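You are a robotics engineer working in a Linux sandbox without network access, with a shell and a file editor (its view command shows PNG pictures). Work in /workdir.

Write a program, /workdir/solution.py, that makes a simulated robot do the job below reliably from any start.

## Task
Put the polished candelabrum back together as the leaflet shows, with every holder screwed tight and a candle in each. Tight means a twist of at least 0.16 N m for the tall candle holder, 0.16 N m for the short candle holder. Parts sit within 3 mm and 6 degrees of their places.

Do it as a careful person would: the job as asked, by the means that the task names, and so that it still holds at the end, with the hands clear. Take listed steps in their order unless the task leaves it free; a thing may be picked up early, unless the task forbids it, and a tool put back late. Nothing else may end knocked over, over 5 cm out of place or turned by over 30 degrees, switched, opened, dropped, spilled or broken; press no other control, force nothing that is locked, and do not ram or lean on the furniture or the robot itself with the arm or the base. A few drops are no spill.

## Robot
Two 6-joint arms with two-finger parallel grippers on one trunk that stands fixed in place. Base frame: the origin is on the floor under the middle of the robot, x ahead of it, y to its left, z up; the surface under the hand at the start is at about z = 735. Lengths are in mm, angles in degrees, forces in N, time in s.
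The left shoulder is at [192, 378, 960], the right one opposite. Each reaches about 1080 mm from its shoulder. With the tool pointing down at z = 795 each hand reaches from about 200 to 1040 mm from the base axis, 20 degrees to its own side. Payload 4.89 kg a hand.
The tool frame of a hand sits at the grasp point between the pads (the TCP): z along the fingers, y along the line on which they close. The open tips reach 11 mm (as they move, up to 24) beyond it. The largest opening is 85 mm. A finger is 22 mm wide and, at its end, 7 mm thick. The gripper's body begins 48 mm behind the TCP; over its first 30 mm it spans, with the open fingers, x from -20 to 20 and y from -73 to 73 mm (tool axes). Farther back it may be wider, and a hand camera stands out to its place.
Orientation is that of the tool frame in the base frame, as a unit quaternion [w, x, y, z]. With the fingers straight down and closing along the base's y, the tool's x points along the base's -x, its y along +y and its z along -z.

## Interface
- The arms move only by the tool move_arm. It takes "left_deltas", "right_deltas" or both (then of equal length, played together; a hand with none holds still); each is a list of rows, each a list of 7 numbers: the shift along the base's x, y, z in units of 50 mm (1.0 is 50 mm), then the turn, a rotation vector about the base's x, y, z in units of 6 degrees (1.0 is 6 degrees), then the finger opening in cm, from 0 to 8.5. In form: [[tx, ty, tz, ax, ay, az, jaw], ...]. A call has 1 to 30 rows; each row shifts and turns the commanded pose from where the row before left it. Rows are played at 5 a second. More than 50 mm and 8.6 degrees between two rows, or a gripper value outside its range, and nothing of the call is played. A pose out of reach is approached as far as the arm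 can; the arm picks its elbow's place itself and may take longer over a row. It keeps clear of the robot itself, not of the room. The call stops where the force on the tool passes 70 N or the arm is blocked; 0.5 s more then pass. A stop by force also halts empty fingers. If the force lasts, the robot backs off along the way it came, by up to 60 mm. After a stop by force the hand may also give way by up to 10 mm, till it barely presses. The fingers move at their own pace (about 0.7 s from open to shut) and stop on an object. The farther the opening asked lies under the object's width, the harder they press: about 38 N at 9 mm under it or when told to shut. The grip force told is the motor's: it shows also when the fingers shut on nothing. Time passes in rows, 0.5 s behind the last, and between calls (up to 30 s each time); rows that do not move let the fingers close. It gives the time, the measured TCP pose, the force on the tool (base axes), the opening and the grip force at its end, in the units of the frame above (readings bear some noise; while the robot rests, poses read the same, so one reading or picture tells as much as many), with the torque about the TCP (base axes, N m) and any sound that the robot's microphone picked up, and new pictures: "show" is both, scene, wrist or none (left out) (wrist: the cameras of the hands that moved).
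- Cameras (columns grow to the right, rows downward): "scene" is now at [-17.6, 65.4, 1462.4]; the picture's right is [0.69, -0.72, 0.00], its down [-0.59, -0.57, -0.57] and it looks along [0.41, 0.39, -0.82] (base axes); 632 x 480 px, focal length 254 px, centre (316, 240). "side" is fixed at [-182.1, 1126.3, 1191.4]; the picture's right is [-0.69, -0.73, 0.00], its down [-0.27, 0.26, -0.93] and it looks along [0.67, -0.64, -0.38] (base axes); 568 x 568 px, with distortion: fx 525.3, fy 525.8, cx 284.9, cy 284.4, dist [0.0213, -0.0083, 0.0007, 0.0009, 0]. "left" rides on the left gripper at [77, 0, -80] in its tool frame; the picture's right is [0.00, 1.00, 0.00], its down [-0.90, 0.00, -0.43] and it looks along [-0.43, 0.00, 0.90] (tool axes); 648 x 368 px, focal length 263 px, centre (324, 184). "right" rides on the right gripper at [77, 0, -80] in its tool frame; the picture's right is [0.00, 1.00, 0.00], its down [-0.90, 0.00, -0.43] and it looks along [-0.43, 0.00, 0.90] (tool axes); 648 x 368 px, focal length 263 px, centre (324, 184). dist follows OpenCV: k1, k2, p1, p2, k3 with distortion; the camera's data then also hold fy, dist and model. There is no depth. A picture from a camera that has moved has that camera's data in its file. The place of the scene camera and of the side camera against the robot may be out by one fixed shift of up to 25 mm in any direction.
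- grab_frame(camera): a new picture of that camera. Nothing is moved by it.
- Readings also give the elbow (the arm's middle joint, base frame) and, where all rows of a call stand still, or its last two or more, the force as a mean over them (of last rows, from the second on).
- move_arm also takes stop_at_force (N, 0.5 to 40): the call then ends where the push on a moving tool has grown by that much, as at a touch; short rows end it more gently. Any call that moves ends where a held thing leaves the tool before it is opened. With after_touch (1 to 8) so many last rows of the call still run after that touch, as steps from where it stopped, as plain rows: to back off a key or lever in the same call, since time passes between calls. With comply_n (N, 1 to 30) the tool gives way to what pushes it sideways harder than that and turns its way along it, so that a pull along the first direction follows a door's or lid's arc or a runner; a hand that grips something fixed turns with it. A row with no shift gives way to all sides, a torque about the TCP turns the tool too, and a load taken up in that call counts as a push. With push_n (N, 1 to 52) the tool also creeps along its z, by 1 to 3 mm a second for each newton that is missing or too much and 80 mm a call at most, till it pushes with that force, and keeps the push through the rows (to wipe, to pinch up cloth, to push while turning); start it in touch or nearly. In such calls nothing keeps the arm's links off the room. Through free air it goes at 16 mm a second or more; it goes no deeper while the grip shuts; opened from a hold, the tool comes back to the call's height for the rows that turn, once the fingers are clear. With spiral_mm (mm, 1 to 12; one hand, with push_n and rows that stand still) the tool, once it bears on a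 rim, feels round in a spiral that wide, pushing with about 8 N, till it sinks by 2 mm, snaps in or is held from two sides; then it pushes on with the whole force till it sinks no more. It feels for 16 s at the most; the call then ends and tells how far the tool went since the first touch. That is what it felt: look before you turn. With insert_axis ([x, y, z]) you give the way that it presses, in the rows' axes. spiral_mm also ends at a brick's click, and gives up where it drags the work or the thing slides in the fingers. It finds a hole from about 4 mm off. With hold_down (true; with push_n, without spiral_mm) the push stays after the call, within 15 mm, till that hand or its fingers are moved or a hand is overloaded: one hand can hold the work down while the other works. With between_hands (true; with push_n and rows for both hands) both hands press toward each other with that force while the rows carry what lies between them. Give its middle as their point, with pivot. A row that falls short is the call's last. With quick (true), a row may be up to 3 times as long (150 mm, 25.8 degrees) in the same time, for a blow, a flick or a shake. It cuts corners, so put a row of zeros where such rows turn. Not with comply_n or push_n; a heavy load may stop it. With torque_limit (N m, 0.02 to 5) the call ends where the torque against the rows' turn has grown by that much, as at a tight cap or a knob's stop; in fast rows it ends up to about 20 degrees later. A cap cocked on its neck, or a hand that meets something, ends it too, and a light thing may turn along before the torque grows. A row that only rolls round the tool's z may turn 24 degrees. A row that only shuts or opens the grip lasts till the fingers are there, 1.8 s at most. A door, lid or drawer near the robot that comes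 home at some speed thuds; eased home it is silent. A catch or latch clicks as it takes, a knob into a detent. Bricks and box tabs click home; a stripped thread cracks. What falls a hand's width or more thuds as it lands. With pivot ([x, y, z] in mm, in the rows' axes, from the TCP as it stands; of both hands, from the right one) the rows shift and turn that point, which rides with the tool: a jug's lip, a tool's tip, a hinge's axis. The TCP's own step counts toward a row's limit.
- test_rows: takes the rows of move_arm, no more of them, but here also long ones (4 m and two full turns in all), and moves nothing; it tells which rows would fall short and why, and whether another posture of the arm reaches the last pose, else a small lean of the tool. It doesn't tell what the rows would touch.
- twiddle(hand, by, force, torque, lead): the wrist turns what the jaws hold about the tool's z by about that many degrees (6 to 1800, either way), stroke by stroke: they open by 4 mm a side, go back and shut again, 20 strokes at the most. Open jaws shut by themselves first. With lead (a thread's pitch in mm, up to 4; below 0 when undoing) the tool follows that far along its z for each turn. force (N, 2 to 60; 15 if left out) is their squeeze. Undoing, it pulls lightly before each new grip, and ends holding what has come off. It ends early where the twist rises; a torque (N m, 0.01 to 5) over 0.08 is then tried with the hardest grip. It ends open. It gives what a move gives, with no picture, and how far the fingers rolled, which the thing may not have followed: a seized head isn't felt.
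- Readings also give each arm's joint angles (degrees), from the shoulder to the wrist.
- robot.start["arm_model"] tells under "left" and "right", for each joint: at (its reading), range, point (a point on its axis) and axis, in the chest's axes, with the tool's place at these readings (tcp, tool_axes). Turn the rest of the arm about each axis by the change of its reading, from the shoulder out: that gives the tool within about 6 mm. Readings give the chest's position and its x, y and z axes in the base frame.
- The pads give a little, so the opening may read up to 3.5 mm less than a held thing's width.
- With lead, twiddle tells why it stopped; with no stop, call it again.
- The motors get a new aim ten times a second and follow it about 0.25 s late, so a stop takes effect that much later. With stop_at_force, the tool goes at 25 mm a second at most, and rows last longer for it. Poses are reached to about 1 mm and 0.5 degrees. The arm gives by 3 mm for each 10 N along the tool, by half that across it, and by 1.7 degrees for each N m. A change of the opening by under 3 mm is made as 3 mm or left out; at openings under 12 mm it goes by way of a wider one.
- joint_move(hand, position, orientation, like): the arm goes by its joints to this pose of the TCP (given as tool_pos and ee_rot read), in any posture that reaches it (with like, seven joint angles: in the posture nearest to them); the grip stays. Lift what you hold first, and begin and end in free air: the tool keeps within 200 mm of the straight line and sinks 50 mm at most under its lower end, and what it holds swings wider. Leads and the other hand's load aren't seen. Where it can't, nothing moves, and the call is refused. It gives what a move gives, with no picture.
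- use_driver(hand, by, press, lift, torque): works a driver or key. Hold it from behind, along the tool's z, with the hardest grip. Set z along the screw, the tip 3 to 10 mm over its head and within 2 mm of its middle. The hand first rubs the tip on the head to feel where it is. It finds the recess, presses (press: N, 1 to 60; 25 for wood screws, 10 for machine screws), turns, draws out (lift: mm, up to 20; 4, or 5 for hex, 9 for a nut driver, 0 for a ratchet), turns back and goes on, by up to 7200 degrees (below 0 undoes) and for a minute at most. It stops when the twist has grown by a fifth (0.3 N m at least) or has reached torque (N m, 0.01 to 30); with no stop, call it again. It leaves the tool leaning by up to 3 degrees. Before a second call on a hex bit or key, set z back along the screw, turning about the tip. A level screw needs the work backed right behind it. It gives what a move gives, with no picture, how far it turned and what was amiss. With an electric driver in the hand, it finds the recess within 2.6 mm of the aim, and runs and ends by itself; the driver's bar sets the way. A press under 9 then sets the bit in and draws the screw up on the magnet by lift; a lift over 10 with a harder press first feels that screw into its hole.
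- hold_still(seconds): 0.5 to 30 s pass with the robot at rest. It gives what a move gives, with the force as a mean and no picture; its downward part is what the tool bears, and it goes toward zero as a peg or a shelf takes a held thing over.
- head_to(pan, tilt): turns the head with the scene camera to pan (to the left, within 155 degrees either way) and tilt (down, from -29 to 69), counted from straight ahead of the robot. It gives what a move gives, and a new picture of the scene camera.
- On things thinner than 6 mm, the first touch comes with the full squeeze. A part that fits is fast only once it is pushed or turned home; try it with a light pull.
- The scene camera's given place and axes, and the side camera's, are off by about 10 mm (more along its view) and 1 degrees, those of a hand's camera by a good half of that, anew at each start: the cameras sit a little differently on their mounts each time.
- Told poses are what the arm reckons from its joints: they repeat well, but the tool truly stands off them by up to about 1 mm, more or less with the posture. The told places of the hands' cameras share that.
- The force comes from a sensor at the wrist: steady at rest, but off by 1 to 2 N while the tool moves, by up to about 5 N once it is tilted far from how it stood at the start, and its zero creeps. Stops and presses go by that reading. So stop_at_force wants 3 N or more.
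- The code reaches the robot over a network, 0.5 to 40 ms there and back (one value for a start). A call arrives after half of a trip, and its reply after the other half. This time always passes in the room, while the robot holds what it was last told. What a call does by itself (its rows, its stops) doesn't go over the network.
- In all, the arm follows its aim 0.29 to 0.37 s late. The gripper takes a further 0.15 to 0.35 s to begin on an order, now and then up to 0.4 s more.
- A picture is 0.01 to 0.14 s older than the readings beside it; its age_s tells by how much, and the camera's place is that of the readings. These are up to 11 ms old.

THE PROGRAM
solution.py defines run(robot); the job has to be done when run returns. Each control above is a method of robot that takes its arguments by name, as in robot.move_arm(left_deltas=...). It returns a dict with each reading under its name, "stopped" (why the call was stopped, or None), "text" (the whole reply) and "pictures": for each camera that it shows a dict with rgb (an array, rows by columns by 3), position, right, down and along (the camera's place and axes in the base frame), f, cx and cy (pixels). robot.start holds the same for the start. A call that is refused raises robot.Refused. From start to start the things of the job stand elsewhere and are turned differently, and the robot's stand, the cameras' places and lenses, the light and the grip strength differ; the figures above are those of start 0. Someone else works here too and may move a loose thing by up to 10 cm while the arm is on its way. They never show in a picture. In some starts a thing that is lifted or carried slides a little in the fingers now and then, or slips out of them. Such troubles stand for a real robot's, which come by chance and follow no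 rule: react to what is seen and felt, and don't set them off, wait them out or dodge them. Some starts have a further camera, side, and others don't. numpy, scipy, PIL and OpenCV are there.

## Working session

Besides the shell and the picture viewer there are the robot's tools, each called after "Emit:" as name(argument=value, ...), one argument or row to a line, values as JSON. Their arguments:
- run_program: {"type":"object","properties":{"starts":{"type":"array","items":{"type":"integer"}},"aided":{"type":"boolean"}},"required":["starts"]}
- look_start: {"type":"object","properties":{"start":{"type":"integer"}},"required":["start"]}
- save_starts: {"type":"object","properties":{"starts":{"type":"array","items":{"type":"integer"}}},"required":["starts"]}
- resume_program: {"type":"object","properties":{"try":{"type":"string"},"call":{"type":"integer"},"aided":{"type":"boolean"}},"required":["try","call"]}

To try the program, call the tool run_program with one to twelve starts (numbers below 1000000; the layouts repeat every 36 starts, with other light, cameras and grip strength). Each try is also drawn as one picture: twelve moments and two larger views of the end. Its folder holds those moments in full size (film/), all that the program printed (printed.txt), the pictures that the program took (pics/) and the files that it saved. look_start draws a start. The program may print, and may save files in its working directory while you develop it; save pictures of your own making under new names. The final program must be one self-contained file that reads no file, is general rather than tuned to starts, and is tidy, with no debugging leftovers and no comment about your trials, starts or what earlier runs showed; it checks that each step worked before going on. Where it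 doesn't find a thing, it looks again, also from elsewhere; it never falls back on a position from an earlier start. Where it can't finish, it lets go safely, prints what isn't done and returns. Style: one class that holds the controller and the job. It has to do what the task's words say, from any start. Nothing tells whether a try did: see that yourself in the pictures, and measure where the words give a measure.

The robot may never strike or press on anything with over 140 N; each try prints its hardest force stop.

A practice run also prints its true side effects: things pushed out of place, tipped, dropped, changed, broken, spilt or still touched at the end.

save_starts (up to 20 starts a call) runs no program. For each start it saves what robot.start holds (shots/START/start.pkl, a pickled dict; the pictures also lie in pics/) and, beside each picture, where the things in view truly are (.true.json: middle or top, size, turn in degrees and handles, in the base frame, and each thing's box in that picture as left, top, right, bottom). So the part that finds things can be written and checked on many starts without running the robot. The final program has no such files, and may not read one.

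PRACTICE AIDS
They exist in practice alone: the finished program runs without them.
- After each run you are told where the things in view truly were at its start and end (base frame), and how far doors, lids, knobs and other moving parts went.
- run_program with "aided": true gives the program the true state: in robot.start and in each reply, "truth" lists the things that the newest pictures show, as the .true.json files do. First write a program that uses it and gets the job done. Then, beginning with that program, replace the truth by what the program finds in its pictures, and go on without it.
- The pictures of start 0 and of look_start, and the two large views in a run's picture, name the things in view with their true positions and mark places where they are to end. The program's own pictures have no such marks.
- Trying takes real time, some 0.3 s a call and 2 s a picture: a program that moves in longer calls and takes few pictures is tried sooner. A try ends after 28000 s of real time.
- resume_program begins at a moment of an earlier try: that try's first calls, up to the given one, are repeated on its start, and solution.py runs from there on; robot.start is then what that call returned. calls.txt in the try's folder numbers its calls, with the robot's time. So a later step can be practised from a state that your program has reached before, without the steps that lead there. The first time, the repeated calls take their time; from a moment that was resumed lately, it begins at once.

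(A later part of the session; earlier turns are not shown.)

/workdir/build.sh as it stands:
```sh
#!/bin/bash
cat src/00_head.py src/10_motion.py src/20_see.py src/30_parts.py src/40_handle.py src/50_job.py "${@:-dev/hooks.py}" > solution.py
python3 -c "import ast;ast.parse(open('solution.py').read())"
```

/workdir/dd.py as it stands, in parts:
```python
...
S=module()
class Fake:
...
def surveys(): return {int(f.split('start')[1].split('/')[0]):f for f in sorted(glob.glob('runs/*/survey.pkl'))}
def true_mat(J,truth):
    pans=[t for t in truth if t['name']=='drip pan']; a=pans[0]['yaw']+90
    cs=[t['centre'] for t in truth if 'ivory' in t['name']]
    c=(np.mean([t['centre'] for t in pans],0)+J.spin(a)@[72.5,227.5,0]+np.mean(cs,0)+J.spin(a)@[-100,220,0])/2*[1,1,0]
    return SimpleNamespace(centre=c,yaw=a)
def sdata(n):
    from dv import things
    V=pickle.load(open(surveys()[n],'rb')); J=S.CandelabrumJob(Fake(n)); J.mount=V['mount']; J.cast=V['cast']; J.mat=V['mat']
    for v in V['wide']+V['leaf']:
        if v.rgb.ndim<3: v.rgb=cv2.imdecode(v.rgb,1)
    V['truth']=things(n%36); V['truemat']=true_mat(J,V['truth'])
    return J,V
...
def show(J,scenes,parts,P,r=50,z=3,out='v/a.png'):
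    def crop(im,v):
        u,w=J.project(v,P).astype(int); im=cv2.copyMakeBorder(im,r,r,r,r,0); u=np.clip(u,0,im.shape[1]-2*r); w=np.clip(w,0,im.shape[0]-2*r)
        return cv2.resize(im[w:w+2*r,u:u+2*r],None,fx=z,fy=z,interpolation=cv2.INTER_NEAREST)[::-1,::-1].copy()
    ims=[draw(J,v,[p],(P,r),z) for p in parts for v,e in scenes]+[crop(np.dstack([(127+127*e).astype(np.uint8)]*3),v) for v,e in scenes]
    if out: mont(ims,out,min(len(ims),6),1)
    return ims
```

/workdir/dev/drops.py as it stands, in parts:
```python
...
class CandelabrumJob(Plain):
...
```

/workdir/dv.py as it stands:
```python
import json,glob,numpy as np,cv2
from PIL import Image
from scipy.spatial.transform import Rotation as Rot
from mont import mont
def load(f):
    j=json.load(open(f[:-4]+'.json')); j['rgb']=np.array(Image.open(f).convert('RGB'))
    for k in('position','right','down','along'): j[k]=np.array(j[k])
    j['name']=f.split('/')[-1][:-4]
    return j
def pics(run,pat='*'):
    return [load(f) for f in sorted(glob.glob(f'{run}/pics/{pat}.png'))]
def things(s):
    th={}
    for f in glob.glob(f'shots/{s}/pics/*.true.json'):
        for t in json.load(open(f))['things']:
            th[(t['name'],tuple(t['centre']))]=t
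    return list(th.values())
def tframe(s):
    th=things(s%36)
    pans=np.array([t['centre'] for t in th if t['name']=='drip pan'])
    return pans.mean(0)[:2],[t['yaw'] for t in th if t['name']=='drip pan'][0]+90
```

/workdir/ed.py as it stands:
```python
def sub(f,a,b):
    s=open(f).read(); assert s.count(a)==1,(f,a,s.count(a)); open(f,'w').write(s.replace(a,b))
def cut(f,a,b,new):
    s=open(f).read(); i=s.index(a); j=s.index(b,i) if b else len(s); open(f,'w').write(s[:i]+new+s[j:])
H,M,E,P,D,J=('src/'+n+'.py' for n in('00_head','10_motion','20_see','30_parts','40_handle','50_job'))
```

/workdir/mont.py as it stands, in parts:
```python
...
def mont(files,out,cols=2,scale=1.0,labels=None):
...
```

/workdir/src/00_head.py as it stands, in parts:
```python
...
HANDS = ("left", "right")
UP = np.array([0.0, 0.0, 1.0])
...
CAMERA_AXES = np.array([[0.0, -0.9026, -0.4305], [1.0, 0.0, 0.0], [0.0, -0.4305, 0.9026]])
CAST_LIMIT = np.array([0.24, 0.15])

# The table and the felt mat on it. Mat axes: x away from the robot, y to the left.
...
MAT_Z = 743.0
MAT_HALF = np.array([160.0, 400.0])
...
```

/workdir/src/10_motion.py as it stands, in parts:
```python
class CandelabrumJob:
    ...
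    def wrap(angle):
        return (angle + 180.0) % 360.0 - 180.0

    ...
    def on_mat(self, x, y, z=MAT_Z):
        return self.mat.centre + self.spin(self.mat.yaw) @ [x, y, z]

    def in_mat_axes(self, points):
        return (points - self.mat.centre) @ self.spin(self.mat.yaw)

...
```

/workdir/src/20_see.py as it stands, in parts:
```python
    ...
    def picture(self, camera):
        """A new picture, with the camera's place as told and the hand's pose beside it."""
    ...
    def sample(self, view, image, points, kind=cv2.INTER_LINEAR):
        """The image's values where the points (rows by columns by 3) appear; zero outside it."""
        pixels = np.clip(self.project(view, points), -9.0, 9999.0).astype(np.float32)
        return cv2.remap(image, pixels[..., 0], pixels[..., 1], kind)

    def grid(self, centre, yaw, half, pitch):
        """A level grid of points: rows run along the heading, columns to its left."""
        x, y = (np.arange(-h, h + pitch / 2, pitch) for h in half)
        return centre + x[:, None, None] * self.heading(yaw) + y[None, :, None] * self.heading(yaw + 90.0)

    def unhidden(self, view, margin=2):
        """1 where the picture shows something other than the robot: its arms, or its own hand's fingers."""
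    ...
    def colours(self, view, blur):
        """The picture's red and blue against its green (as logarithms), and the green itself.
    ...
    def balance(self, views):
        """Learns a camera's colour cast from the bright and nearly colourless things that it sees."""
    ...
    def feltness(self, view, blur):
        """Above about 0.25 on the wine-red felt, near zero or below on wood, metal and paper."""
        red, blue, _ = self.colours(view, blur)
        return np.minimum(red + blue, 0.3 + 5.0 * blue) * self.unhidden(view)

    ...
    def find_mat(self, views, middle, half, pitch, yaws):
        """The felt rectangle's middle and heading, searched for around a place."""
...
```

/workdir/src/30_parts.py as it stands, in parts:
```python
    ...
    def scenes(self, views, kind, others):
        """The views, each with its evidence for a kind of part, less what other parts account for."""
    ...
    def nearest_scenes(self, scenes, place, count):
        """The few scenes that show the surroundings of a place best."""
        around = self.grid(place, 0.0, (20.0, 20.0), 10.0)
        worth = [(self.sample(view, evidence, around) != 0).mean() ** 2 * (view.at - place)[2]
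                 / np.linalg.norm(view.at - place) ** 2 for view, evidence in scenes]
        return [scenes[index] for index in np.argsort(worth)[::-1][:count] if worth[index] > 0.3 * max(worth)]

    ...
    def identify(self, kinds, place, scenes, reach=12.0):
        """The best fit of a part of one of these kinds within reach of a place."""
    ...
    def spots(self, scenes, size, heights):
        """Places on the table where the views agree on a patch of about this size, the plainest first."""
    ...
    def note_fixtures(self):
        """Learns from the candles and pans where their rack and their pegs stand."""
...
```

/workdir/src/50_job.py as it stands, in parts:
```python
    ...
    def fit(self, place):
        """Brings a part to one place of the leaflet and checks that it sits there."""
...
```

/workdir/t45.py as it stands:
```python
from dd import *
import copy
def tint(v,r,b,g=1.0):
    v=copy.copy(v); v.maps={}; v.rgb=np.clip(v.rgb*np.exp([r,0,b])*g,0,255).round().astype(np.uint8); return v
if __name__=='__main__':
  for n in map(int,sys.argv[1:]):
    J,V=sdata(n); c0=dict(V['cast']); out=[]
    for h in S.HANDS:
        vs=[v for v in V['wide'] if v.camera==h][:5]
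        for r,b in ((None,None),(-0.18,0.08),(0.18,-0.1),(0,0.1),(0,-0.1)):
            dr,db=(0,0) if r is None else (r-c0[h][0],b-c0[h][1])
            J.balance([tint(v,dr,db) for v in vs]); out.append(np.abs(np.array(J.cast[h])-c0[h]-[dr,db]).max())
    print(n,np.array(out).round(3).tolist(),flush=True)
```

```bash
cd /workdir; cat > t47.py <<'E'
from t45 import *
ims=[]
for n,h,r,b,g in ((1101,'left',None,None,1),(1101,'left',0.13,-0.07,1),(1101,'right',0.13,-0.07,1),(1098,'left',0.13,-0.07,1),(1098,'right',0.13,-0.07,1),(1095,'right',None,None,1),(1095,'right',None,None,0.65),(1089,'left',None,None,0.65),(1089,'left',None,None,1),(1094,'right',0.1,-0.06,1.3)):
    J,V=sdata(n); c0=dict(V['cast']); d=(0,0) if r is None else (r-c0[h][0],b-c0[h][1])
    views=[tint(v,*d,g) for v in V['wide'] if v.camera==h]; J.balance(views); est=J.cast[h]; J.cast[h]=(0,0); T=[]
    for v in views:
        c=J.sample(v,np.dstack(J.colours(v,1.0))*J.unhidden(v)[...,None],J.grid(J.mat.centre+743*S.UP,J.mat.yaw,S.MAT_HALF-40,2.0),0).reshape(-1,3)
        T.append(c[(c[:,2]>125)&(c[:,2]*np.exp(np.maximum(c[:,:2].max(1),0))<230),:2])
    T=np.vstack(T); H=np.histogram2d(T[:,1],T[:,0],100,[[-.4,.2],[-.2,.4]])[0][::-1]
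    im=cv2.applyColorMap(cv2.resize((255*np.sqrt(H/H.max())).astype(np.uint8),(300,300),interpolation=0),cv2.COLORMAP_INFERNO)[...,::-1].copy()
    for c,col in ((np.add(c0[h],d),(0,255,0)),(est,(0,160,255))): cv2.drawMarker(im,(int((c[0]+.2)*500),int((.2-c[1])*500)),col,cv2.MARKER_CROSS,30)
    print(n,h,r,g,len(T),np.round(np.add(c0[h],d),3).tolist(),np.round(est,3).tolist()); ims.append(im)
mont(ims,'v/a.png',5,1)
E
python t47.py
```

```text
1101 left None 1 29443 [-0.008, 0.006] [-0.007, 0.006]
1101 left 0.13 1 27828 [0.13, -0.07] [0.092, -0.07]
1101 right 0.13 1 33394 [0.13, -0.07] [0.121, -0.069]
1098 left 0.13 1 33181 [0.13, -0.07] [0.091, -0.071]
1098 right 0.13 1 11046 [0.13, -0.07] [0.121, -0.067]
1095 right None 1 37501 [-0.11, 0.043] [-0.131, 0.049]
1095 right None 0.65 25766 [-0.11, 0.043] [-0.107, 0.03]
1089 left None 0.65 17451 [0.03, -0.025] [0.003, -0.003]
1089 left None 1 29399 [0.03, -0.025] [0.031, -0.026]
1094 right 0.1 1.3 12862 [0.1, -0.06] [0.109, -0.067]
```

View /workdir/v/a.png

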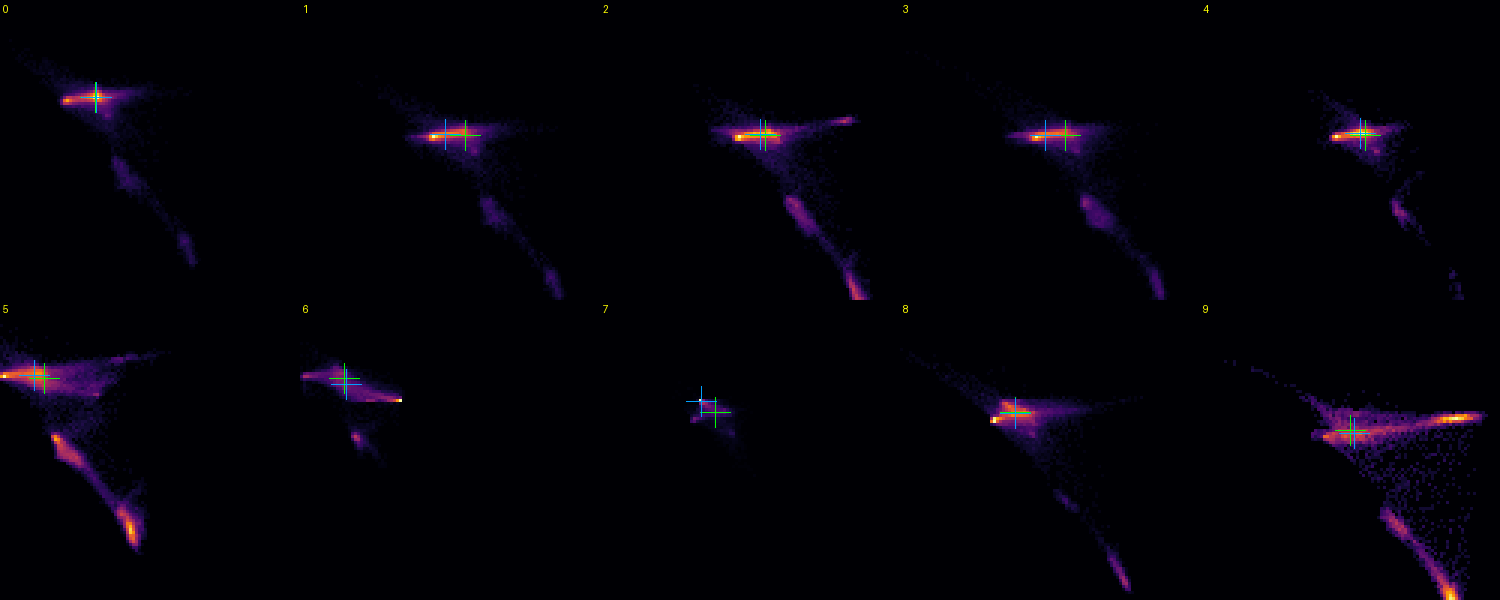

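```bash
cd /workdir; cat > t48.py <<'E'
from t45 import *
R=[]
for n in [n for n in sorted(surveys()) if n>=379]:
    J,V=sdata(n)
    for h in S.HANDS:
        views=[v for v in V['wide'] if v.camera==h]; J.balance(views); F=[];FE=[]
        for v in views:
            m=cv2.erode(1-J.unhidden(v,0),np.ones((15,15),np.uint8),borderValue=0)>0
            p=v.rgb[m].astype(float); p=p[p.max(1)<110]; F.append(p.mean(0))
            c=J.sample(v,v.rgb*J.unhidden(v)[...,None],J.grid(J.mat.centre+743*S.UP,J.mat.yaw,S.MAT_HALF-40,4.0),0).reshape(-1,3).astype(float)
            c=c[c[:,1]>0]; FE.append(c)
        F=np.median(F,0) if 0 else np.mean(F,0); FE=np.vstack(FE); fe=np.median(np.log((FE[:,[0,2]]+1)/(FE[:,[1]]+1)),0)
        R.append((n,h=='left',*J.cast[h],*np.log(F[[0,2]]/F[1]),F[1],*fe))
R=np.array(R); np.save('v/R.npy',R); np.set_printoptions(precision=3)
d=R[:,4:6]-R[:,2:4]; print(len(R),'finger-silver',d.mean(0),d.std(0),d.min(0),d.max(0),R[:,6].min(),R[:,6].max())
d=R[:,7:9]-R[:,2:4]; print('felt-silver',d.mean(0),d.std(0),d.min(0),d.max(0))
print(R[np.argsort(R[:,2])][[0,1,2,3,-4,-3,-2,-1]])
E
python t48.py
```

```text
106 finger-silver [ 0.085 -0.026] [0.022 0.012] [ 0.029 -0.063] [0.136 0.005] 36.495743637861004 50.80532190034186
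felt-silver [0.414 0.048] [0.028 0.008] [0.342 0.028] [0.484 0.067]
[[1095.       0.      -0.131    0.049   -0.055    0.038   48.878    0.26     0.116]
 [1107.       1.      -0.05     0.023    0.042   -0.024   45.462    0.388    0.085]
 [1104.       1.      -0.029    0.009    0.081   -0.015   45.182    0.394    0.063]
 [ 392.       0.      -0.029    0.026    0.031    0.011   47.536    0.323    0.073]
 [ 754.       0.       0.05    -0.024    0.155   -0.063   38.949    0.466    0.019]
 [ 379.       1.       0.055   -0.044    0.143   -0.073   41.699    0.489    0.   ]
 [1101.       0.       0.057   -0.013    0.132   -0.028   42.735    0.455    0.038]
 [1100.       0.       0.068   -0.029    0.188   -0.091   37.929    0.478    0.   ]]
```

```bash
cd /workdir; cat > t49.py <<'E'
from t45 import *
if not os.path.exists('v/px.pkl'):
    D=[]
    for n in [n for n in sorted(surveys()) if n>=379]:
        J,V=sdata(n)
        for h in S.HANDS:
            views=[v for v in V['wide'] if v.camera==h]; J.balance(views); T=[]
            for v in views:
                c=J.sample(v,cv2.GaussianBlur(v.rgb.astype(np.float32),(0,0),1.0)*J.unhidden(v)[...,None],J.grid(J.mat.centre+743*S.UP,J.mat.yaw,S.MAT_HALF-40,3.0),0).reshape(-1,3)
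                T.append(c[(c[:,1]>80)&(c.max(1)<245)])
            D.append((n,h,np.array(J.cast[h]),np.vstack(T)))
    pickle.dump(D,open('v/px.pkl','wb'))
D=pickle.load(open('v/px.pkl','rb'))
def tints(px,lo,hi):
    p=px+6; t=np.log(p[:,[0,2]]/p[:,[1]]); return t[(p[:,1]>lo)&(p.max(1)<hi)&(np.abs(t)<S.CAST_LIMIT).all(1)]
def cur(px,lo=125,hi=230):
    t=tints(px,lo,hi); c=np.median(t,0)
    for _ in range(3): c=np.median(t[np.argsort(np.abs(t-c).sum(1))[:len(t)//2]],0)
    return c
def quant(px,q,lo=125,hi=245,w=0.12):
    t=tints(px,lo,hi); c=cur(px,lo,hi); t=t[(np.abs(t-c)<[w,0.03]).all(1)]; return np.array([np.percentile(t[:,0],q),c[1]])
E={'cur':cur,'cur245':lambda p:cur(p,125,245),'cur100':lambda p:cur(p,100,245),'q50':lambda p:quant(p,50),'q60':lambda p:quant(p,60),'q70':lambda p:quant(p,70),'q60l':lambda p:quant(p,60,100),'q70l':lambda p:quant(p,70,100),'q70h':lambda p:quant(p,70,150)}
np.set_printoptions(precision=3)
for k,f in E.items():
    out=[]
    for tgt,g in ((None,1),((0.14,-0.07),1),((-0.14,0.06),1),((0.1,-0.06),1.2)):
        e=np.array([f(px*np.exp(np.insert(d,1,0))*g)-c-d for n,h,c,px in D for d in [np.zeros(2) if tgt is None else tgt-c]])
        out.append(f"{e[:,0].mean():+.3f} {e[:,0].std():.3f} [{e[:,0].min():+.3f} {e[:,0].max():+.3f}] b{np.abs(e[:,1]).max():.3f}")
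    print(k.ljust(7),' | '.join(out))
E
python t49.py
```

```text
cur     +0.000 0.001 [-0.002 +0.003] b0.001 | -0.004 0.003 [-0.015 +0.009] b0.006 | +0.006 0.002 [-0.000 +0.013] b0.006 | -0.002 0.009 [-0.020 +0.050] b0.007
cur245  -0.001 0.001 [-0.005 +0.004] b0.004 | -0.003 0.002 [-0.009 +0.000] b0.006 | +0.005 0.001 [+0.003 +0.009] b0.004 | -0.002 0.005 [-0.021 +0.025] b0.006
cur100  -0.001 0.001 [-0.005 +0.004] b0.003 | -0.003 0.002 [-0.010 +0.001] b0.006 | +0.005 0.001 [+0.002 +0.009] b0.005 | -0.002 0.005 [-0.022 +0.025] b0.006
q50     -0.003 0.001 [-0.006 +0.004] b0.004 | -0.007 0.002 [-0.013 -0.000] b0.006 | +0.003 0.002 [-0.002 +0.007] b0.004 | -0.004 0.007 [-0.017 +0.040] b0.006
q60     +0.002 0.002 [-0.001 +0.011] b0.004 | -0.001 0.003 [-0.007 +0.010] b0.006 | +0.008 0.002 [+0.004 +0.015] b0.004 | +0.005 0.009 [-0.005 +0.058] b0.006
q70     +0.007 0.003 [+0.003 +0.019] b0.004 | +0.005 0.004 [-0.002 +0.021] b0.006 | +0.014 0.003 [+0.008 +0.024] b0.004 | +0.013 0.011 [+0.002 +0.077] b0.006
q60l    +0.004 0.002 [+0.001 +0.013] b0.003 | +0.001 0.003 [-0.005 +0.011] b0.006 | +0.010 0.002 [+0.006 +0.017] b0.005 | +0.006 0.008 [-0.004 +0.058] b0.006
q70l    +0.010 0.003 [+0.005 +0.022] b0.003 | +0.007 0.004 [+0.001 +0.022] b0.006 | +0.017 0.003 [+0.011 +0.027] b0.005 | +0.016 0.011 [+0.005 +0.078] b0.006
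q70h    +0.005 0.002 [+0.002 +0.016] b0.008 | +0.002 0.003 [-0.003 +0.016] b0.006 | +0.011 0.002 [+0.007 +0.020] b0.003 | +0.009 0.010 [-0.001 +0.070] b0.007
```

```bash
cd /workdir; cat > t50.py <<'E'
from t45 import *
exec(open('t49.py').read().split('E={')[0])
n,h,c,px=[d for d in D if d[0]==1101 and d[1]=='left'][0]
d=np.array([0.13,-0.07])-c; print(c,cur(px),cur(px*np.exp(np.insert(d,1,0))),len(tints(px,125,230)),len(tints(px*np.exp(np.insert(d,1,0)),125,230)))
J,V=sdata(n); views=[tint(v,*d) for v in V['wide'] if v.camera==h]; J.balance(views); print(J.cast[h])
ims=[]
for v in views[:6]:
    J.cast[h]=(0,0); r,b,g=J.colours(v,1.0); im=v.rgb.copy(); im[(np.abs(r-0.065)<0.015)&(np.abs(b+0.07)<0.02)&(g>125)&(g*np.exp(r)<230)]=(0,255,0); ims.append(im[::-1,::-1])
mont(ims,'v/a.png',3,0.8)
E
python t50.py
```

```text
[-0.01  0.01] [-0.01  0.01] [ 0.12 -0.07] 12478 10921
(0.09130194783210754, -0.06947252154350281)
```

View /workdir/v/a.png

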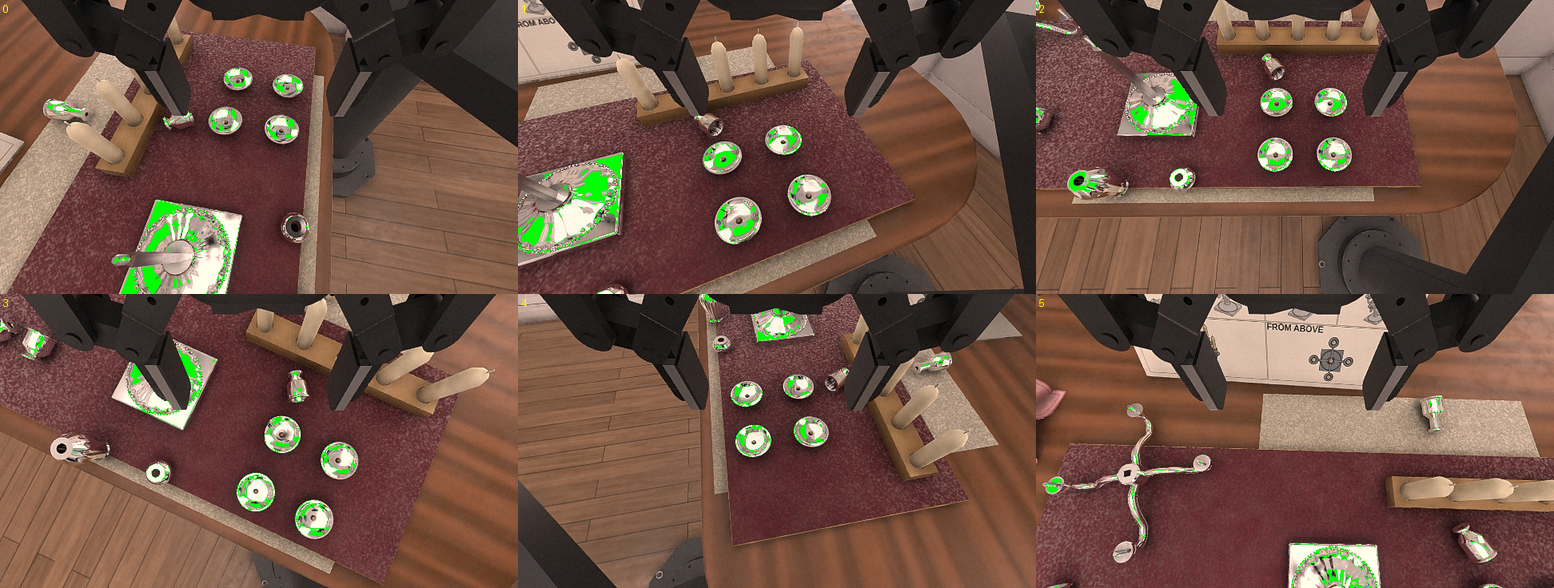

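```bash
cd /workdir; cat > t50.py <<'E'
from t45 import *
J,V=sdata(1101); h='left'; d=np.array([0.138,-0.076]); v0=[v for v in V['wide'] if v.camera==h][1]; v=tint(v0,*d)
J.cast[h]=(0,0); r,b,g=J.colours(v,1.0); m=(np.abs(r-0.065)<0.015)&(np.abs(b+0.07)<0.02)&(g>125)&(g*np.exp(r)<230)
print(v0.rgb[m][::300].tolist(),v.rgb[m][::300].tolist(),g[m][::300])
E
python t50.py; grep -n "def colours" -A 12 solution.py; grep -n "def balance" -A 20 solution.py
```

```text
[[255, 255, 255], [155, 166, 166], [166, 179, 180], [149, 157, 159], [139, 151, 147], [139, 143, 143], [121, 130, 131], [157, 166, 166], [157, 168, 168], [157, 170, 170], [144, 155, 153], [143, 154, 154], [255, 255, 255], [148, 158, 158], [161, 168, 167]] [[255, 255, 236], [178, 166, 154], [191, 179, 167], [171, 157, 147], [160, 151, 136], [160, 143, 133], [139, 130, 121], [180, 166, 154], [180, 168, 156], [180, 170, 158], [165, 155, 142], [164, 154, 143], [255, 255, 236], [170, 158, 146], [185, 168, 155]] [203.13 169.49 185.83 165.18 152.63 186.84 128.49 174.   175.21 170.45 158.56 159.   145.48 163.08 185.37]
607:    def colours(self, view, blur):
608-        """The picture's red and blue against its green (as logarithms), and the green itself.
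609-
610-        The camera's cast is taken out. A channel that is blown out counts as bright as the brightest.
611-        """
612-        red, blue = self.cast[view.camera]
613-        rgb = view.rgb / np.exp([red, 0.0, blue], dtype=np.float32) + 6.0
614-        brightest = functools.reduce(np.maximum, cv2.split(rgb))[..., None]
615-        red, green, blue = cv2.split(cv2.GaussianBlur(np.where(view.rgb > 244, brightest, rgb), (0, 0), blur))
616-        return np.log(red / green), np.log(blue / green), green
617-
618-    def balance(self, views):
619-        """Learns a camera's colour cast from the bright and nearly colourless things that it sees."""
618:    def balance(self, views):
619-        """Learns a camera's colour cast from the bright and nearly colourless things that it sees."""
620-        camera, tints = views[0].camera, []
621-        self.cast[camera] = (0.0, 0.0)
622-        for view in views:
623-            colours = np.dstack(self.colours(view, 1.0)) * self.unhidden(view)[..., None]
624-            if camera in HANDS:
625-                colours = self.sample(view, colours, self.grid(self.mat.centre + MAT_Z * UP, self.mat.yaw,
626-                                                               MAT_HALF - 40.0, 2.0), cv2.INTER_NEAREST)
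627-            tint, green = colours[..., :2], colours[..., 2]
628-            brightest = green * np.exp(np.maximum(tint.max(2), 0.0))
629-            tints.append(tint[(green > 125) & (brightest < 230) & (np.abs(tint) < CAST_LIMIT).all(2)])
630-        tints = np.vstack(tints)
631-        if len(tints) > 200:
632-            cast = np.median(tints, 0)
633-            for _ in range(3):
634-                cast = np.median(tints[np.argsort(np.abs(tints - cast).sum(1))[:len(tints) // 2]], 0)
635-            self.cast[camera] = tuple(map(float, cast))
636-
637-    def feltness(self, view, blur):
638-        """Above about 0.25 on the wine-red felt, near zero or below on wood, metal and paper."""
```

```bash
cd /workdir; cat > e1.py <<'E'
from ed import *
cut(E,'            colours = np.dstack(self.colours(view, 1.0))','        tints = np.vstack(tints)','''            unblown = cv2.erode((view.rgb <= BLOWN).all(2).astype(np.uint8), np.ones((5, 5), np.uint8))
            colours = np.dstack(self.colours(view, 1.0)) * (self.unhidden(view) * unblown)[..., None]
            if camera in HANDS:
                colours = self.sample(view, colours, self.grid(self.mat.centre + MAT_Z * UP, self.mat.yaw,
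                                                               MAT_HALF - 40.0, 2.0), cv2.INTER_NEAREST)
            tints.append(colours[(colours[..., 2] > 110) & (np.abs(colours[..., :2]) < CAST_LIMIT).all(2), :2])
''')
sub(E,'view.rgb > 244','view.rgb > BLOWN')
sub(H,'CAST_LIMIT = np.array([0.24, 0.15])\n','''
# The strongest colour cast (red and blue against green, as logarithms), and where a channel is blown out.
CAST_LIMIT = np.array([0.24, 0.15])
BLOWN = 244
''')
E
python e1.py; ./build.sh; sed -i 's/((None,None),(-0.18,0.08),(0.18,-0.1),(0,0.1),(0,-0.1))/((None,None),(-0.15,0.07),(0.15,-0.08))/' t45.py;  OMP_NUM_THREADS=1 python t45.py 1081 1089 1090 1093 1094 1095 749 755 > v/r0.txt & OMP_NUM_THREADS=1 python t45.py 1097 1098 1099 1101 1104 33 754 1100; wait; cat v/r0.txt
```

```text
1097 [0.009, 0.016, 0.007, 0.009, 0.015, 0.043]
1098 [0.001, 0.005, 0.053, 0.002, 0.006, 0.01]
1099 [0.006, 0.013, 0.004, 0.009, 0.014, 0.05]
1101 [0.001, 0.004, 0.029, 0.003, 0.008, 0.037]
1104 [0.004, 0.01, 0.005, 0.004, 0.015, 0.011]
33 [0.001, 0.008, 0.005, 0.007, 0.015, 0.006]
754 [0.003, 0.008, 0.009, 0.006, 0.011, 0.027]
1100 [0.001, 0.007, 0.004, 0.001, 0.008, 0.003]
1081 [0.001, 0.007, 0.005, 0.003, 0.009, 0.014]
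1089 [0.012, 0.022, 0.042, 0.005, 0.017, 0.006]
1090 [0.001, 0.011, 0.026, 0.001, 0.008, 0.005]
1093 [0.002, 0.005, 0.013, 0.002, 0.006, 0.042]
1094 [0.004, 0.01, 0.004, 0.004, 0.01, 0.007]
1095 [0.006, 0.013, 0.004, 0.036, 0.031, 0.083]
749 [0.012, 0.018, 0.006, 0.004, 0.012, 0.004]
755 [0.003, 0.253, 0.059, 0.002, 0.006, 0.019]
```

```bash
cd /workdir; cat > t51.py <<'E'
from t45 import *
def samples(J,views):
    T=[]
    for view in views:
        J.cast[view.camera]=(0,0)
        unblown = cv2.erode((view.rgb <= 244).all(2).astype(np.uint8), np.ones((5, 5), np.uint8))
        c = np.dstack(J.colours(view, 1.0)) * (J.unhidden(view) * unblown)[..., None]
        c=J.sample(view,c,J.grid(J.mat.centre+743*S.UP,J.mat.yaw,S.MAT_HALF-40,4.0),0); T.append(c[c[...,2]>0])
    return np.vstack(T).astype(np.float16)
if not os.path.exists('v/px2.pkl'):
    D=[]
    for n in [n for n in sorted(surveys()) if n>=379]:
        J,V=sdata(n); c0=dict(V['cast'])
        if n==1095: c0['right']=(-0.131,0.049)
        for h in S.HANDS:
            vs=[v for v in V['wide'] if v.camera==h]
            D.append((n,h,[(np.add(c0[h],d),samples(J,[tint(v,*d,g) for v in vs])) for tgt,g in ((None,1),((0.14,-0.07),1),((-0.14,0.06),1),((0.1,-0.06),1.15),(None,0.8)) for d in [np.zeros(2) if tgt is None else np.subtract(tgt,c0[h])]]))
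    pickle.dump(D,open('v/px2.pkl','wb'))
D=pickle.load(open('v/px2.pkl','rb')); np.set_printoptions(precision=3)
for k in range(5):
    e=np.array([np.median(d[2][k][1][:,:2].astype(float),0)-d[2][k][0] for d in D]); print('felt',e.mean(0),e.std(0),e.min(0),e.max(0))
FT=np.array([np.median(d[2][0][1][:,:2].astype(float),0)-d[2][0][0] for d in D]).mean(0)
def est(T,q,lo,w):
    T=T.astype(float); t=T[:,:2]; r=np.median(t,0)-FT; t=t[(T[:,2]>lo)&(np.abs(t-r)<w).all(1)]
    return np.array([np.percentile(t[:,0],q),np.median(t[:,1])]) if len(t)>50 else r
for q,lo,w in ((50,110,(0.12,0.04)),(55,110,(0.12,0.04)),(60,110,(0.12,0.04)),(55,125,(0.12,0.04)),(55,90,(0.12,0.04)),(55,110,(0.1,0.03)),(55,110,(0.15,0.04))):
    out=[]
    for k in range(5):
        e=np.array([est(d[2][k][1],q,lo,w)-d[2][k][0] for d in D])
        out.append(f"{e[:,0].mean():+.3f} {e[:,0].std():.3f} [{e[:,0].min():+.3f} {e[:,0].max():+.3f}] b{np.abs(e[:,1]).max():.3f}")
    print(q,lo,w,' | '.join(out))
E
time python t51.py
```

```text
felt [0.396 0.049] [0.024 0.006] [0.332 0.034] [0.456 0.066]
felt [0.397 0.057] [0.022 0.007] [0.336 0.041] [0.456 0.076]
felt [0.411 0.044] [0.023 0.007] [0.349 0.027] [0.469 0.067]
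felt [0.411 0.058] [0.021 0.007] [0.351 0.041] [0.468 0.077]
felt [0.371 0.045] [0.023 0.006] [0.31  0.031] [0.434 0.06 ]
50 110 (0.12, 0.04) -0.004 0.004 [-0.020 +0.005] b0.011 | -0.015 0.008 [-0.039 -0.001] b0.011 | +0.002 0.005 [-0.017 +0.012] b0.016 | -0.015 0.010 [-0.041 +0.017] b0.013 | -0.005 0.003 [-0.012 +0.004] b0.005
55 110 (0.12, 0.04) +0.000 0.003 [-0.013 +0.013] b0.011 | -0.009 0.007 [-0.032 +0.003] b0.011 | +0.006 0.005 [-0.009 +0.020] b0.016 | -0.008 0.009 [-0.035 +0.020] b0.013 | -0.003 0.003 [-0.008 +0.008] b0.005
60 110 (0.12, 0.04) +0.004 0.003 [-0.006 +0.017] b0.011 | -0.004 0.006 [-0.024 +0.008] b0.011 | +0.010 0.004 [-0.002 +0.025] b0.016 | -0.002 0.008 [-0.024 +0.024] b0.013 | -0.000 0.002 [-0.005 +0.011] b0.005
55 125 (0.12, 0.04) -0.002 0.004 [-0.017 +0.010] b0.012 | -0.013 0.008 [-0.036 +0.000] b0.012 | +0.003 0.005 [-0.013 +0.016] b0.016 | -0.012 0.009 [-0.037 +0.019] b0.014 | -0.003 0.003 [-0.012 +0.007] b0.005
55 90 (0.12, 0.04) +0.002 0.003 [-0.009 +0.014] b0.011 | -0.006 0.007 [-0.028 +0.005] b0.011 | +0.008 0.004 [-0.006 +0.021] b0.015 | -0.006 0.009 [-0.029 +0.021] b0.013 | -0.001 0.002 [-0.008 +0.008] b0.006
55 110 (0.1, 0.03) -0.000 0.004 [-0.014 +0.012] b0.011 | -0.009 0.007 [-0.036 +0.006] b0.011 | +0.006 0.005 [-0.012 +0.020] b0.015 | -0.009 0.010 [-0.038 +0.019] b0.013 | -0.003 0.002 [-0.009 +0.004] b0.005
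55 110 (0.15, 0.04) +0.001 0.004 [-0.012 +0.013] b0.011 | -0.008 0.007 [-0.030 +0.004] b0.011 | +0.007 0.005 [-0.008 +0.020] b0.016 | -0.006 0.010 [-0.031 +0.025] b0.013 | -0.003 0.003 [-0.008 +0.009] b0.005
real	1m6.652s
user	1m2.547s
sys	0m4.280s
```

```bash
cd /workdir; cat > e1.py <<'E'
from ed import *
cut(E,'    def balance(self','    def feltness(','''    def balance(self, views):
        """Learns a camera's colour cast from the bright and nearly colourless things that it sees.

        A hand's camera goes by the silver on the mat, after a first guess from the felt.
        """
        camera, samples = views[0].camera, []
        self.cast[camera] = (0.0, 0.0)
        for view in views:
            unblown = cv2.erode((view.rgb <= BLOWN).all(2).astype(np.uint8), np.ones((5, 5), np.uint8))
            colours = np.dstack(self.colours(view, 1.0)) * (self.unhidden(view) * unblown)[..., None]
            if camera in HANDS:
                colours = self.sample(view, colours, self.grid(self.on_mat(0.0, 0.0), self.mat.yaw, MAT_HALF - 40.0, 2.0),
                                      cv2.INTER_NEAREST)
            samples.append(colours[colours[..., 2] > 0])
        tints, green = np.hsplit(np.vstack(samples), [2])
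        guess, within = (np.median(tints, 0) - FELT_TINT, (0.12, 0.04)) if camera in HANDS else ((0.0, 0.0), 0.16)
        red, blue = tints[(green[:, 0] > 100) & (np.abs(tints - guess) < within).all(1)].T
        self.cast[camera] = (np.percentile(red, 60), np.median(blue)) if len(red) > 200 else tuple(guess)

''')
sub(H,'''# The strongest colour cast (red and blue against green, as logarithms), and where a channel is blown out.
CAST_LIMIT = np.array([0.24, 0.15])
''','''# The felt's red and blue against its green (as logarithms), and the level from which a channel is blown out.
FELT_TINT = np.array([0.395, 0.05])
''')
E
python e1.py; ./build.sh; cat > t52.py <<'E'
from t45 import *
from dv import things
for n in range(36):
    J=S.CandelabrumJob(Fake(n)); v0=J.picture('scene'); tm=true_mat(J,things(n)); out=[]
    for r,b in ((0,0),(0.12,-0.07),(-0.14,0.06)):
        v=tint(v0,r,b); J.balance([v]); m=J.find_mat([v], np.array([500.0, 0.0, 0.0]), 1100.0, 6.0, np.arange(-90.0, 90.0, 1.5))
        out.append(f"{np.round(J.cast['scene'],2)} e{np.linalg.norm(m.centre-tm.centre):.0f} {J.wrap(m.yaw-tm.yaw):.0f} s{m.score:.2f}")
    print(n,*out,flush=True)
E
OMP_NUM_THREADS=1 python t52.py > v/r0.txt &  OMP_NUM_THREADS=1 python t46.py 1101 1089 1098 1104 1094 749| grep -v "0.65)"; wait; cat v/r0.txt
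```

```text
1101 (None, None, 1) mat 0.0 missing [] wrong [] extra [] weakest 488
1101 (0.13, -0.07, 1) mat 0.0 missing [] wrong [] extra [] weakest 450
1101 (-0.13, 0.06, 1) mat 0.0 missing [] wrong [] extra [] weakest 484
1101 (0.1, -0.06, 1.3) mat 0.0 missing [] wrong [] extra [] weakest 290
1089 (None, None, 1) mat 0.0 missing [] wrong [] extra [] weakest 487
1089 (0.13, -0.07, 1) mat 0.0 missing [] wrong [] extra [] weakest 451
1089 (-0.13, 0.06, 1) mat 0.0 missing [] wrong [] extra [] weakest 522
1089 (0.1, -0.06, 1.3) mat 0.0 missing [] wrong [] extra [] weakest 469
1098 (None, None, 1) mat 1.0 missing [] wrong [] extra [] weakest 303
1098 (0.13, -0.07, 1) mat 0.0 missing ['short holder'] wrong [] extra [] weakest 313
1098 (-0.13, 0.06, 1) mat 1.0 missing [] wrong [] extra [] weakest 328
1098 (0.1, -0.06, 1.3) mat 1.0 missing ['short holder'] wrong [] extra [] weakest 313
1104 (None, None, 1) mat 0.0 missing [] wrong [] extra [] weakest 269
1104 (0.13, -0.07, 1) mat 0.0 missing [] wrong [] extra [] weakest 274
1104 (-0.13, 0.06, 1) mat 0.0 missing [] wrong [] extra [] weakest 306
1104 (0.1, -0.06, 1.3) mat 0.0 missing [] wrong [] extra [] weakest 294
1094 (None, None, 1) mat 0.0 missing [] wrong [] extra [] weakest 408
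1094 (0.13, -0.07, 1) mat 0.0 missing [] wrong [] extra [] weakest 397
1094 (-0.13, 0.06, 1) mat 1.0 missing [] wrong [] extra [] weakest 431
1094 (0.1, -0.06, 1.3) mat 1.0 missing ['candle'] wrong ['candle@[ 100. -100.] t0 -> column 71', 'candle@[ 101. -160.] t0 -> column 74', 'candle@[ 101. -220.] t0 -> column 114', 'candle@[ 101. -280.] t0 -> candle 61'] extra [] weakest 347
749 (None, None, 1) mat 1.0 missing [] wrong [] extra [] weakest 265
749 (0.13, -0.07, 1) mat 1.0 missing [] wrong [] extra [] weakest 265
749 (-0.13, 0.06, 1) mat 1.0 missing [] wrong [] extra [] weakest 255
749 (0.1, -0.06, 1.3) mat 1.0 missing [] wrong [] extra [] weakest 268
0 [0.02 0.01] e33 0 s0.22 [ 0.13 -0.05] e33 0 s0.22 [0.   0.05] e33 0 s0.22
1 [ 0.05 -0.03] e24 0 s0.43 [ 0.15 -0.09] e24 0 s0.43 [-0.08  0.03] e24 0 s0.43
2 [ 0.04 -0.03] e34 0 s0.44 [ 0.15 -0.09] e34 0 s0.44 [-0.09  0.03] e34 0 s0.43
3 [ 0.04 -0.01] e8 0 s0.42 [ 0.15 -0.08] e8 0 s0.43 [-0.09  0.05] e8 0 s0.42
4 [ 0.05 -0.03] e15 0 s0.41 [ 0.13 -0.1 ] e15 0 s0.43 [-0.08  0.03] e15 0 s0.41
5 [ 0.07 -0.03] e17 2 s0.48 [ 0.1  -0.11] e17 2 s0.51 [-0.06  0.02] e17 2 s0.48
6 [-0.    0.01] e38 0 s0.46 [ 0.11 -0.06] e38 0 s0.45 [-0.13  0.07] e38 0 s0.45
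7 [0.02 0.  ] e20 2 s0.35 [ 0.13 -0.07] e20 2 s0.35 [-0.11  0.06] e20 2 s0.34
8 [ 0.02 -0.  ] e14 0 s0.31 [ 0.13 -0.07] e14 0 s0.31 [-0.11  0.06] e14 0 s0.31
9 [ 0.04 -0.01] e27 -2 s0.38 [ 0.15 -0.07] e27 -2 s0.39 [-0.09  0.06] e27 -2 s0.37
10 [0.07 0.01] e28 0 s0.38 [ 0.1  -0.06] e24 0 s0.42 [-0.07  0.07] e33 0 s0.38
11 [ 0.04 -0.01] e19 2 s0.41 [ 0.15 -0.08] e19 2 s0.42 [-0.09  0.05] e19 2 s0.41
12 [ 0.03 -0.01] e44 0 s0.37 [ 0.14 -0.08] e44 0 s0.37 [-0.1   0.05] e44 0 s0.36
13 [-0.04  0.02] e17 0 s0.50 [ 0.07 -0.05] e17 0 s0.50 [-0.12  0.05] e17 0 s0.49
14 [ 0.05 -0.02] e13 2 s0.24 [ 0.09 -0.1 ] e13 2 s0.25 [-0.07  0.04] e13 2 s0.23
15 [ 0.04 -0.  ] e27 0 s0.47 [ 0.15 -0.07] e27 0 s0.47 [-0.1   0.06] e27 0 s0.47
16 [0.   0.02] e19 0 s0.46 [ 0.12 -0.05] e19 0 s0.46 [-0.13  0.07] e19 0 s0.46
17 [ 0.02 -0.03] e25 0 s0.21 [ 0.14 -0.1 ] e25 0 s0.21 [-0.11  0.03] e25 0 s0.21
18 [ 0.04 -0.  ] e23 0 s0.40 [ 0.15 -0.07] e23 0 s0.40 [-0.09  0.06] e23 0 s0.39
19 [ 0.02 -0.01] e1 -2 s0.50 [ 0.13 -0.08] e1 -2 s0.50 [-0.11  0.05] e1 -2 s0.49
20 [ 0.03 -0.06] e11 0 s0.37 [ 0.15 -0.12] e10 -2 s0.37 [-0.1  0. ] e11 0 s0.37
21 [0.01 0.04] e18 0 s0.45 [ 0.13 -0.02] e18 0 s0.45 [-0.12  0.1 ] e18 0 s0.45
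22 [ 0.07 -0.02] e5 0 s0.39 [ 0.1 -0.1] e9 -2 s0.43 [-0.07  0.03] e5 0 s0.39
23 [ 0.1  -0.06] e12 0 s0.46 [ 0.13 -0.13] e12 0 s0.50 [-0.03  0.  ] e12 0 s0.46
24 [ 0.03 -0.02] e25 2 s0.39 [ 0.15 -0.08] e25 2 s0.38 [-0.1   0.04] e25 2 s0.38
25 [ 0.04 -0.02] e17 0 s0.39 [ 0.14 -0.09] e17 0 s0.40 [-0.09  0.04] e19 0 s0.38
26 [ 0.03 -0.  ] e36 0 s0.21 [ 0.15 -0.07] e36 0 s0.21 [-0.1   0.06] e36 0 s0.21
27 [ 0.04 -0.02] e13 2 s0.34 [ 0.15 -0.1 ] e13 2 s0.35 [-0.09  0.04] e13 2 s0.34
28 [ 0.04 -0.03] e12 0 s0.45 [ 0.15 -0.1 ] e12 0 s0.45 [-0.09  0.03] e12 0 s0.45
29 [ 0.02 -0.02] e27 -2 s0.44 [ 0.13 -0.09] e27 -2 s0.44 [-0.1   0.04] e27 -2 s0.43
30 [0.01 0.01] e16 0 s0.45 [ 0.13 -0.06] e16 0 s0.45 [-0.12  0.07] e16 0 s0.45
31 [0.05 0.01] e8 0 s0.17 [ 0.14 -0.06] e8 0 s0.17 [-0.08  0.07] e8 0 s0.17
32 [0.02 0.  ] e23 0 s0.35 [ 0.14 -0.07] e23 0 s0.35 [-0.1   0.06] e23 0 s0.34
33 [ 0.03 -0.01] e21 -2 s0.42 [ 0.14 -0.08] e23 0 s0.42 [-0.11  0.05] e21 -2 s0.42
34 [ 0.03 -0.01] e32 2 s0.45 [ 0.14 -0.08] e33 2 s0.45 [-0.1   0.05] e32 2 s0.44
35 [0.01 0.03] e7 -2 s0.45 [ 0.13 -0.03] e7 -2 s0.45 [-0.12  0.09] e7 -2 s0.45
```

```bash
cd /workdir; cat > t53.py <<'E'
from t45 import *
n=1098
ims=[]
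for r,b in ((None,None),(0.13,-0.07)):
    J,V=sdata(n); J.leaflet=V.get('leaflet'); c0=dict(V['cast']); ref=V['parts']
    views=[tint(v,*((0,0) if r is None else (r-c0[v.camera][0],b-c0[v.camera][1]))) for v in V['wide']]
    for h in S.HANDS: J.balance([v for v in views if v.camera==h])
    print(c0,J.cast)
    q=min((p for p in ref if p.kind=='short holder'),key=lambda p:p.merit); print(J.in_mat_axes(q.middle),q.tilt,q.merit)
    J.parts=[p for p in ref if p.kind not in S.SMALL_KINDS]; J.note_fixtures()
    sc=J.scenes(views,'short holder',J.parts); sp=J.spots(sc,14,[750,762,774,786,798]); print(J.in_mat_axes(sp)[:18,:2].round().tolist())
    ns=J.nearest_scenes(sc,q.middle,5); fit=J.identify(['short holder'],q.middle,ns); print(fit.gain,fit.merit,fit.match,fit.tilt)
    a=show(J,ns,[fit],q.middle,40,3,None); k=len(a)//2; ims+=a[:3]+a[k:k+3]
mont(ims,'v/a.png',6,1)
E
python t53.py; grep -n "inspect short" runs/038_start1098/log.txt | cut -c1-150
```

```text
{'left': (0.007765935733914375, 0.002094815019518137), 'right': (-0.0016592193860560656, 0.010770522058010101), 'scene': (0.0220013540238142, 0.01471264660358429)} {'left': (np.float32(0.008387958), np.float32(-0.0017441513)), 'right': (np.float32(0.0006444523), np.float32(0.008367598)), 'scene': (0.0220013540238142, 0.01471264660358429)}
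[159.41 -98.15 756.28] 45.033500000000004 324.68455866744375
[[-111.0, -81.0], [-54.0, 348.0], [-120.0, 267.0], [-96.0, 168.0], [-147.0, 33.0], [-84.0, 339.0], [147.0, -99.0], [198.0, -210.0], [177.0, -96.0], [105.0, -120.0], [324.0, -171.0], [321.0, -171.0], [318.0, -171.0], [324.0, -174.0], [315.0, -168.0], [279.0, 291.0], [159.0, 480.0], [249.0, -90.0]]
241.50990844315203 322.5163604858883 0.36653441868729353 43.501925
{'left': (0.007765935733914375, 0.002094815019518137), 'right': (-0.0016592193860560656, 0.010770522058010101), 'scene': (0.0220013540238142, 0.01471264660358429)} {'left': (np.float32(0.11992282), np.float32(-0.07169728)), 'right': (np.float32(0.12751335), np.float32(-0.06965952)), 'scene': (0.0220013540238142, 0.01471264660358429)}
[159.41 -98.15 756.28] 45.033500000000004 324.68455866744375
[[-111.0, -81.0], [-54.0, 348.0], [-123.0, 264.0], [-96.0, 168.0], [-147.0, 33.0], [-84.0, 339.0], [147.0, -99.0], [198.0, -210.0], [177.0, -96.0], [108.0, -120.0], [324.0, -171.0], [321.0, -171.0], [318.0, -171.0], [324.0, -174.0], [315.0, -168.0], [279.0, 291.0], [159.0, 480.0], [249.0, -90.0]]
192.14151004913924 282.0585637299883 0.2987455267179973 45.396499999999996
103:[687 #274 p83] inspect short holder [-116.  265.  762.] t 0 y 0 d [0.5 0.4 0. ] g 844 1062 m 0.84 err [ 0.  -0.2  0. ] t0
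117:[849 #303 p89] inspect short holder [-62. 347. 758.] t 87 y 6 d [0.  0.9 0. ] g 673 668 m 0.79 err [-0.  -0.2 -0.1] t87
122:[884 #320 p92] inspect short holder [122. 165. 762.] t 0 y 0 d [ 1.  -0.7  0. ] g 788 911 m 0.79 err [-0.2 -0.8  0. ] t0
136:[1040 #348 p98] inspect short holder [159. -98. 756.] t 47 y -175 d [ 0.   0.5 -0. ] g 255 309 m 0.35 no truth
141:[1074 #365 p101] inspect short holder [121. 151. 762.] t 0 y 0 d [-0.3  0.2  0. ] g 788 898 m 0.79 no truth
155:[1231 #393 p107] inspect short holder [-93. 170. 758.] t 87 y -163 d [0.3 0.  0. ] g 594 589 m 0.69 err [-1.2 -0.3 -0.1] t87
160:[1262 #410 p110] inspect short holder [121. 179. 758.] t 87 y -179 d [ 0.4 -1.9  0. ] g 539 534 m 0.61 err [-0.8 -1.   0.9] t87
165:[1295 #427 p113] inspect short holder [120. 180. 762.] t 0 y 0 d [-0.7 -0.4  0. ] g 790 941 m 0.79 err [0.  0.5 0. ] t0
```

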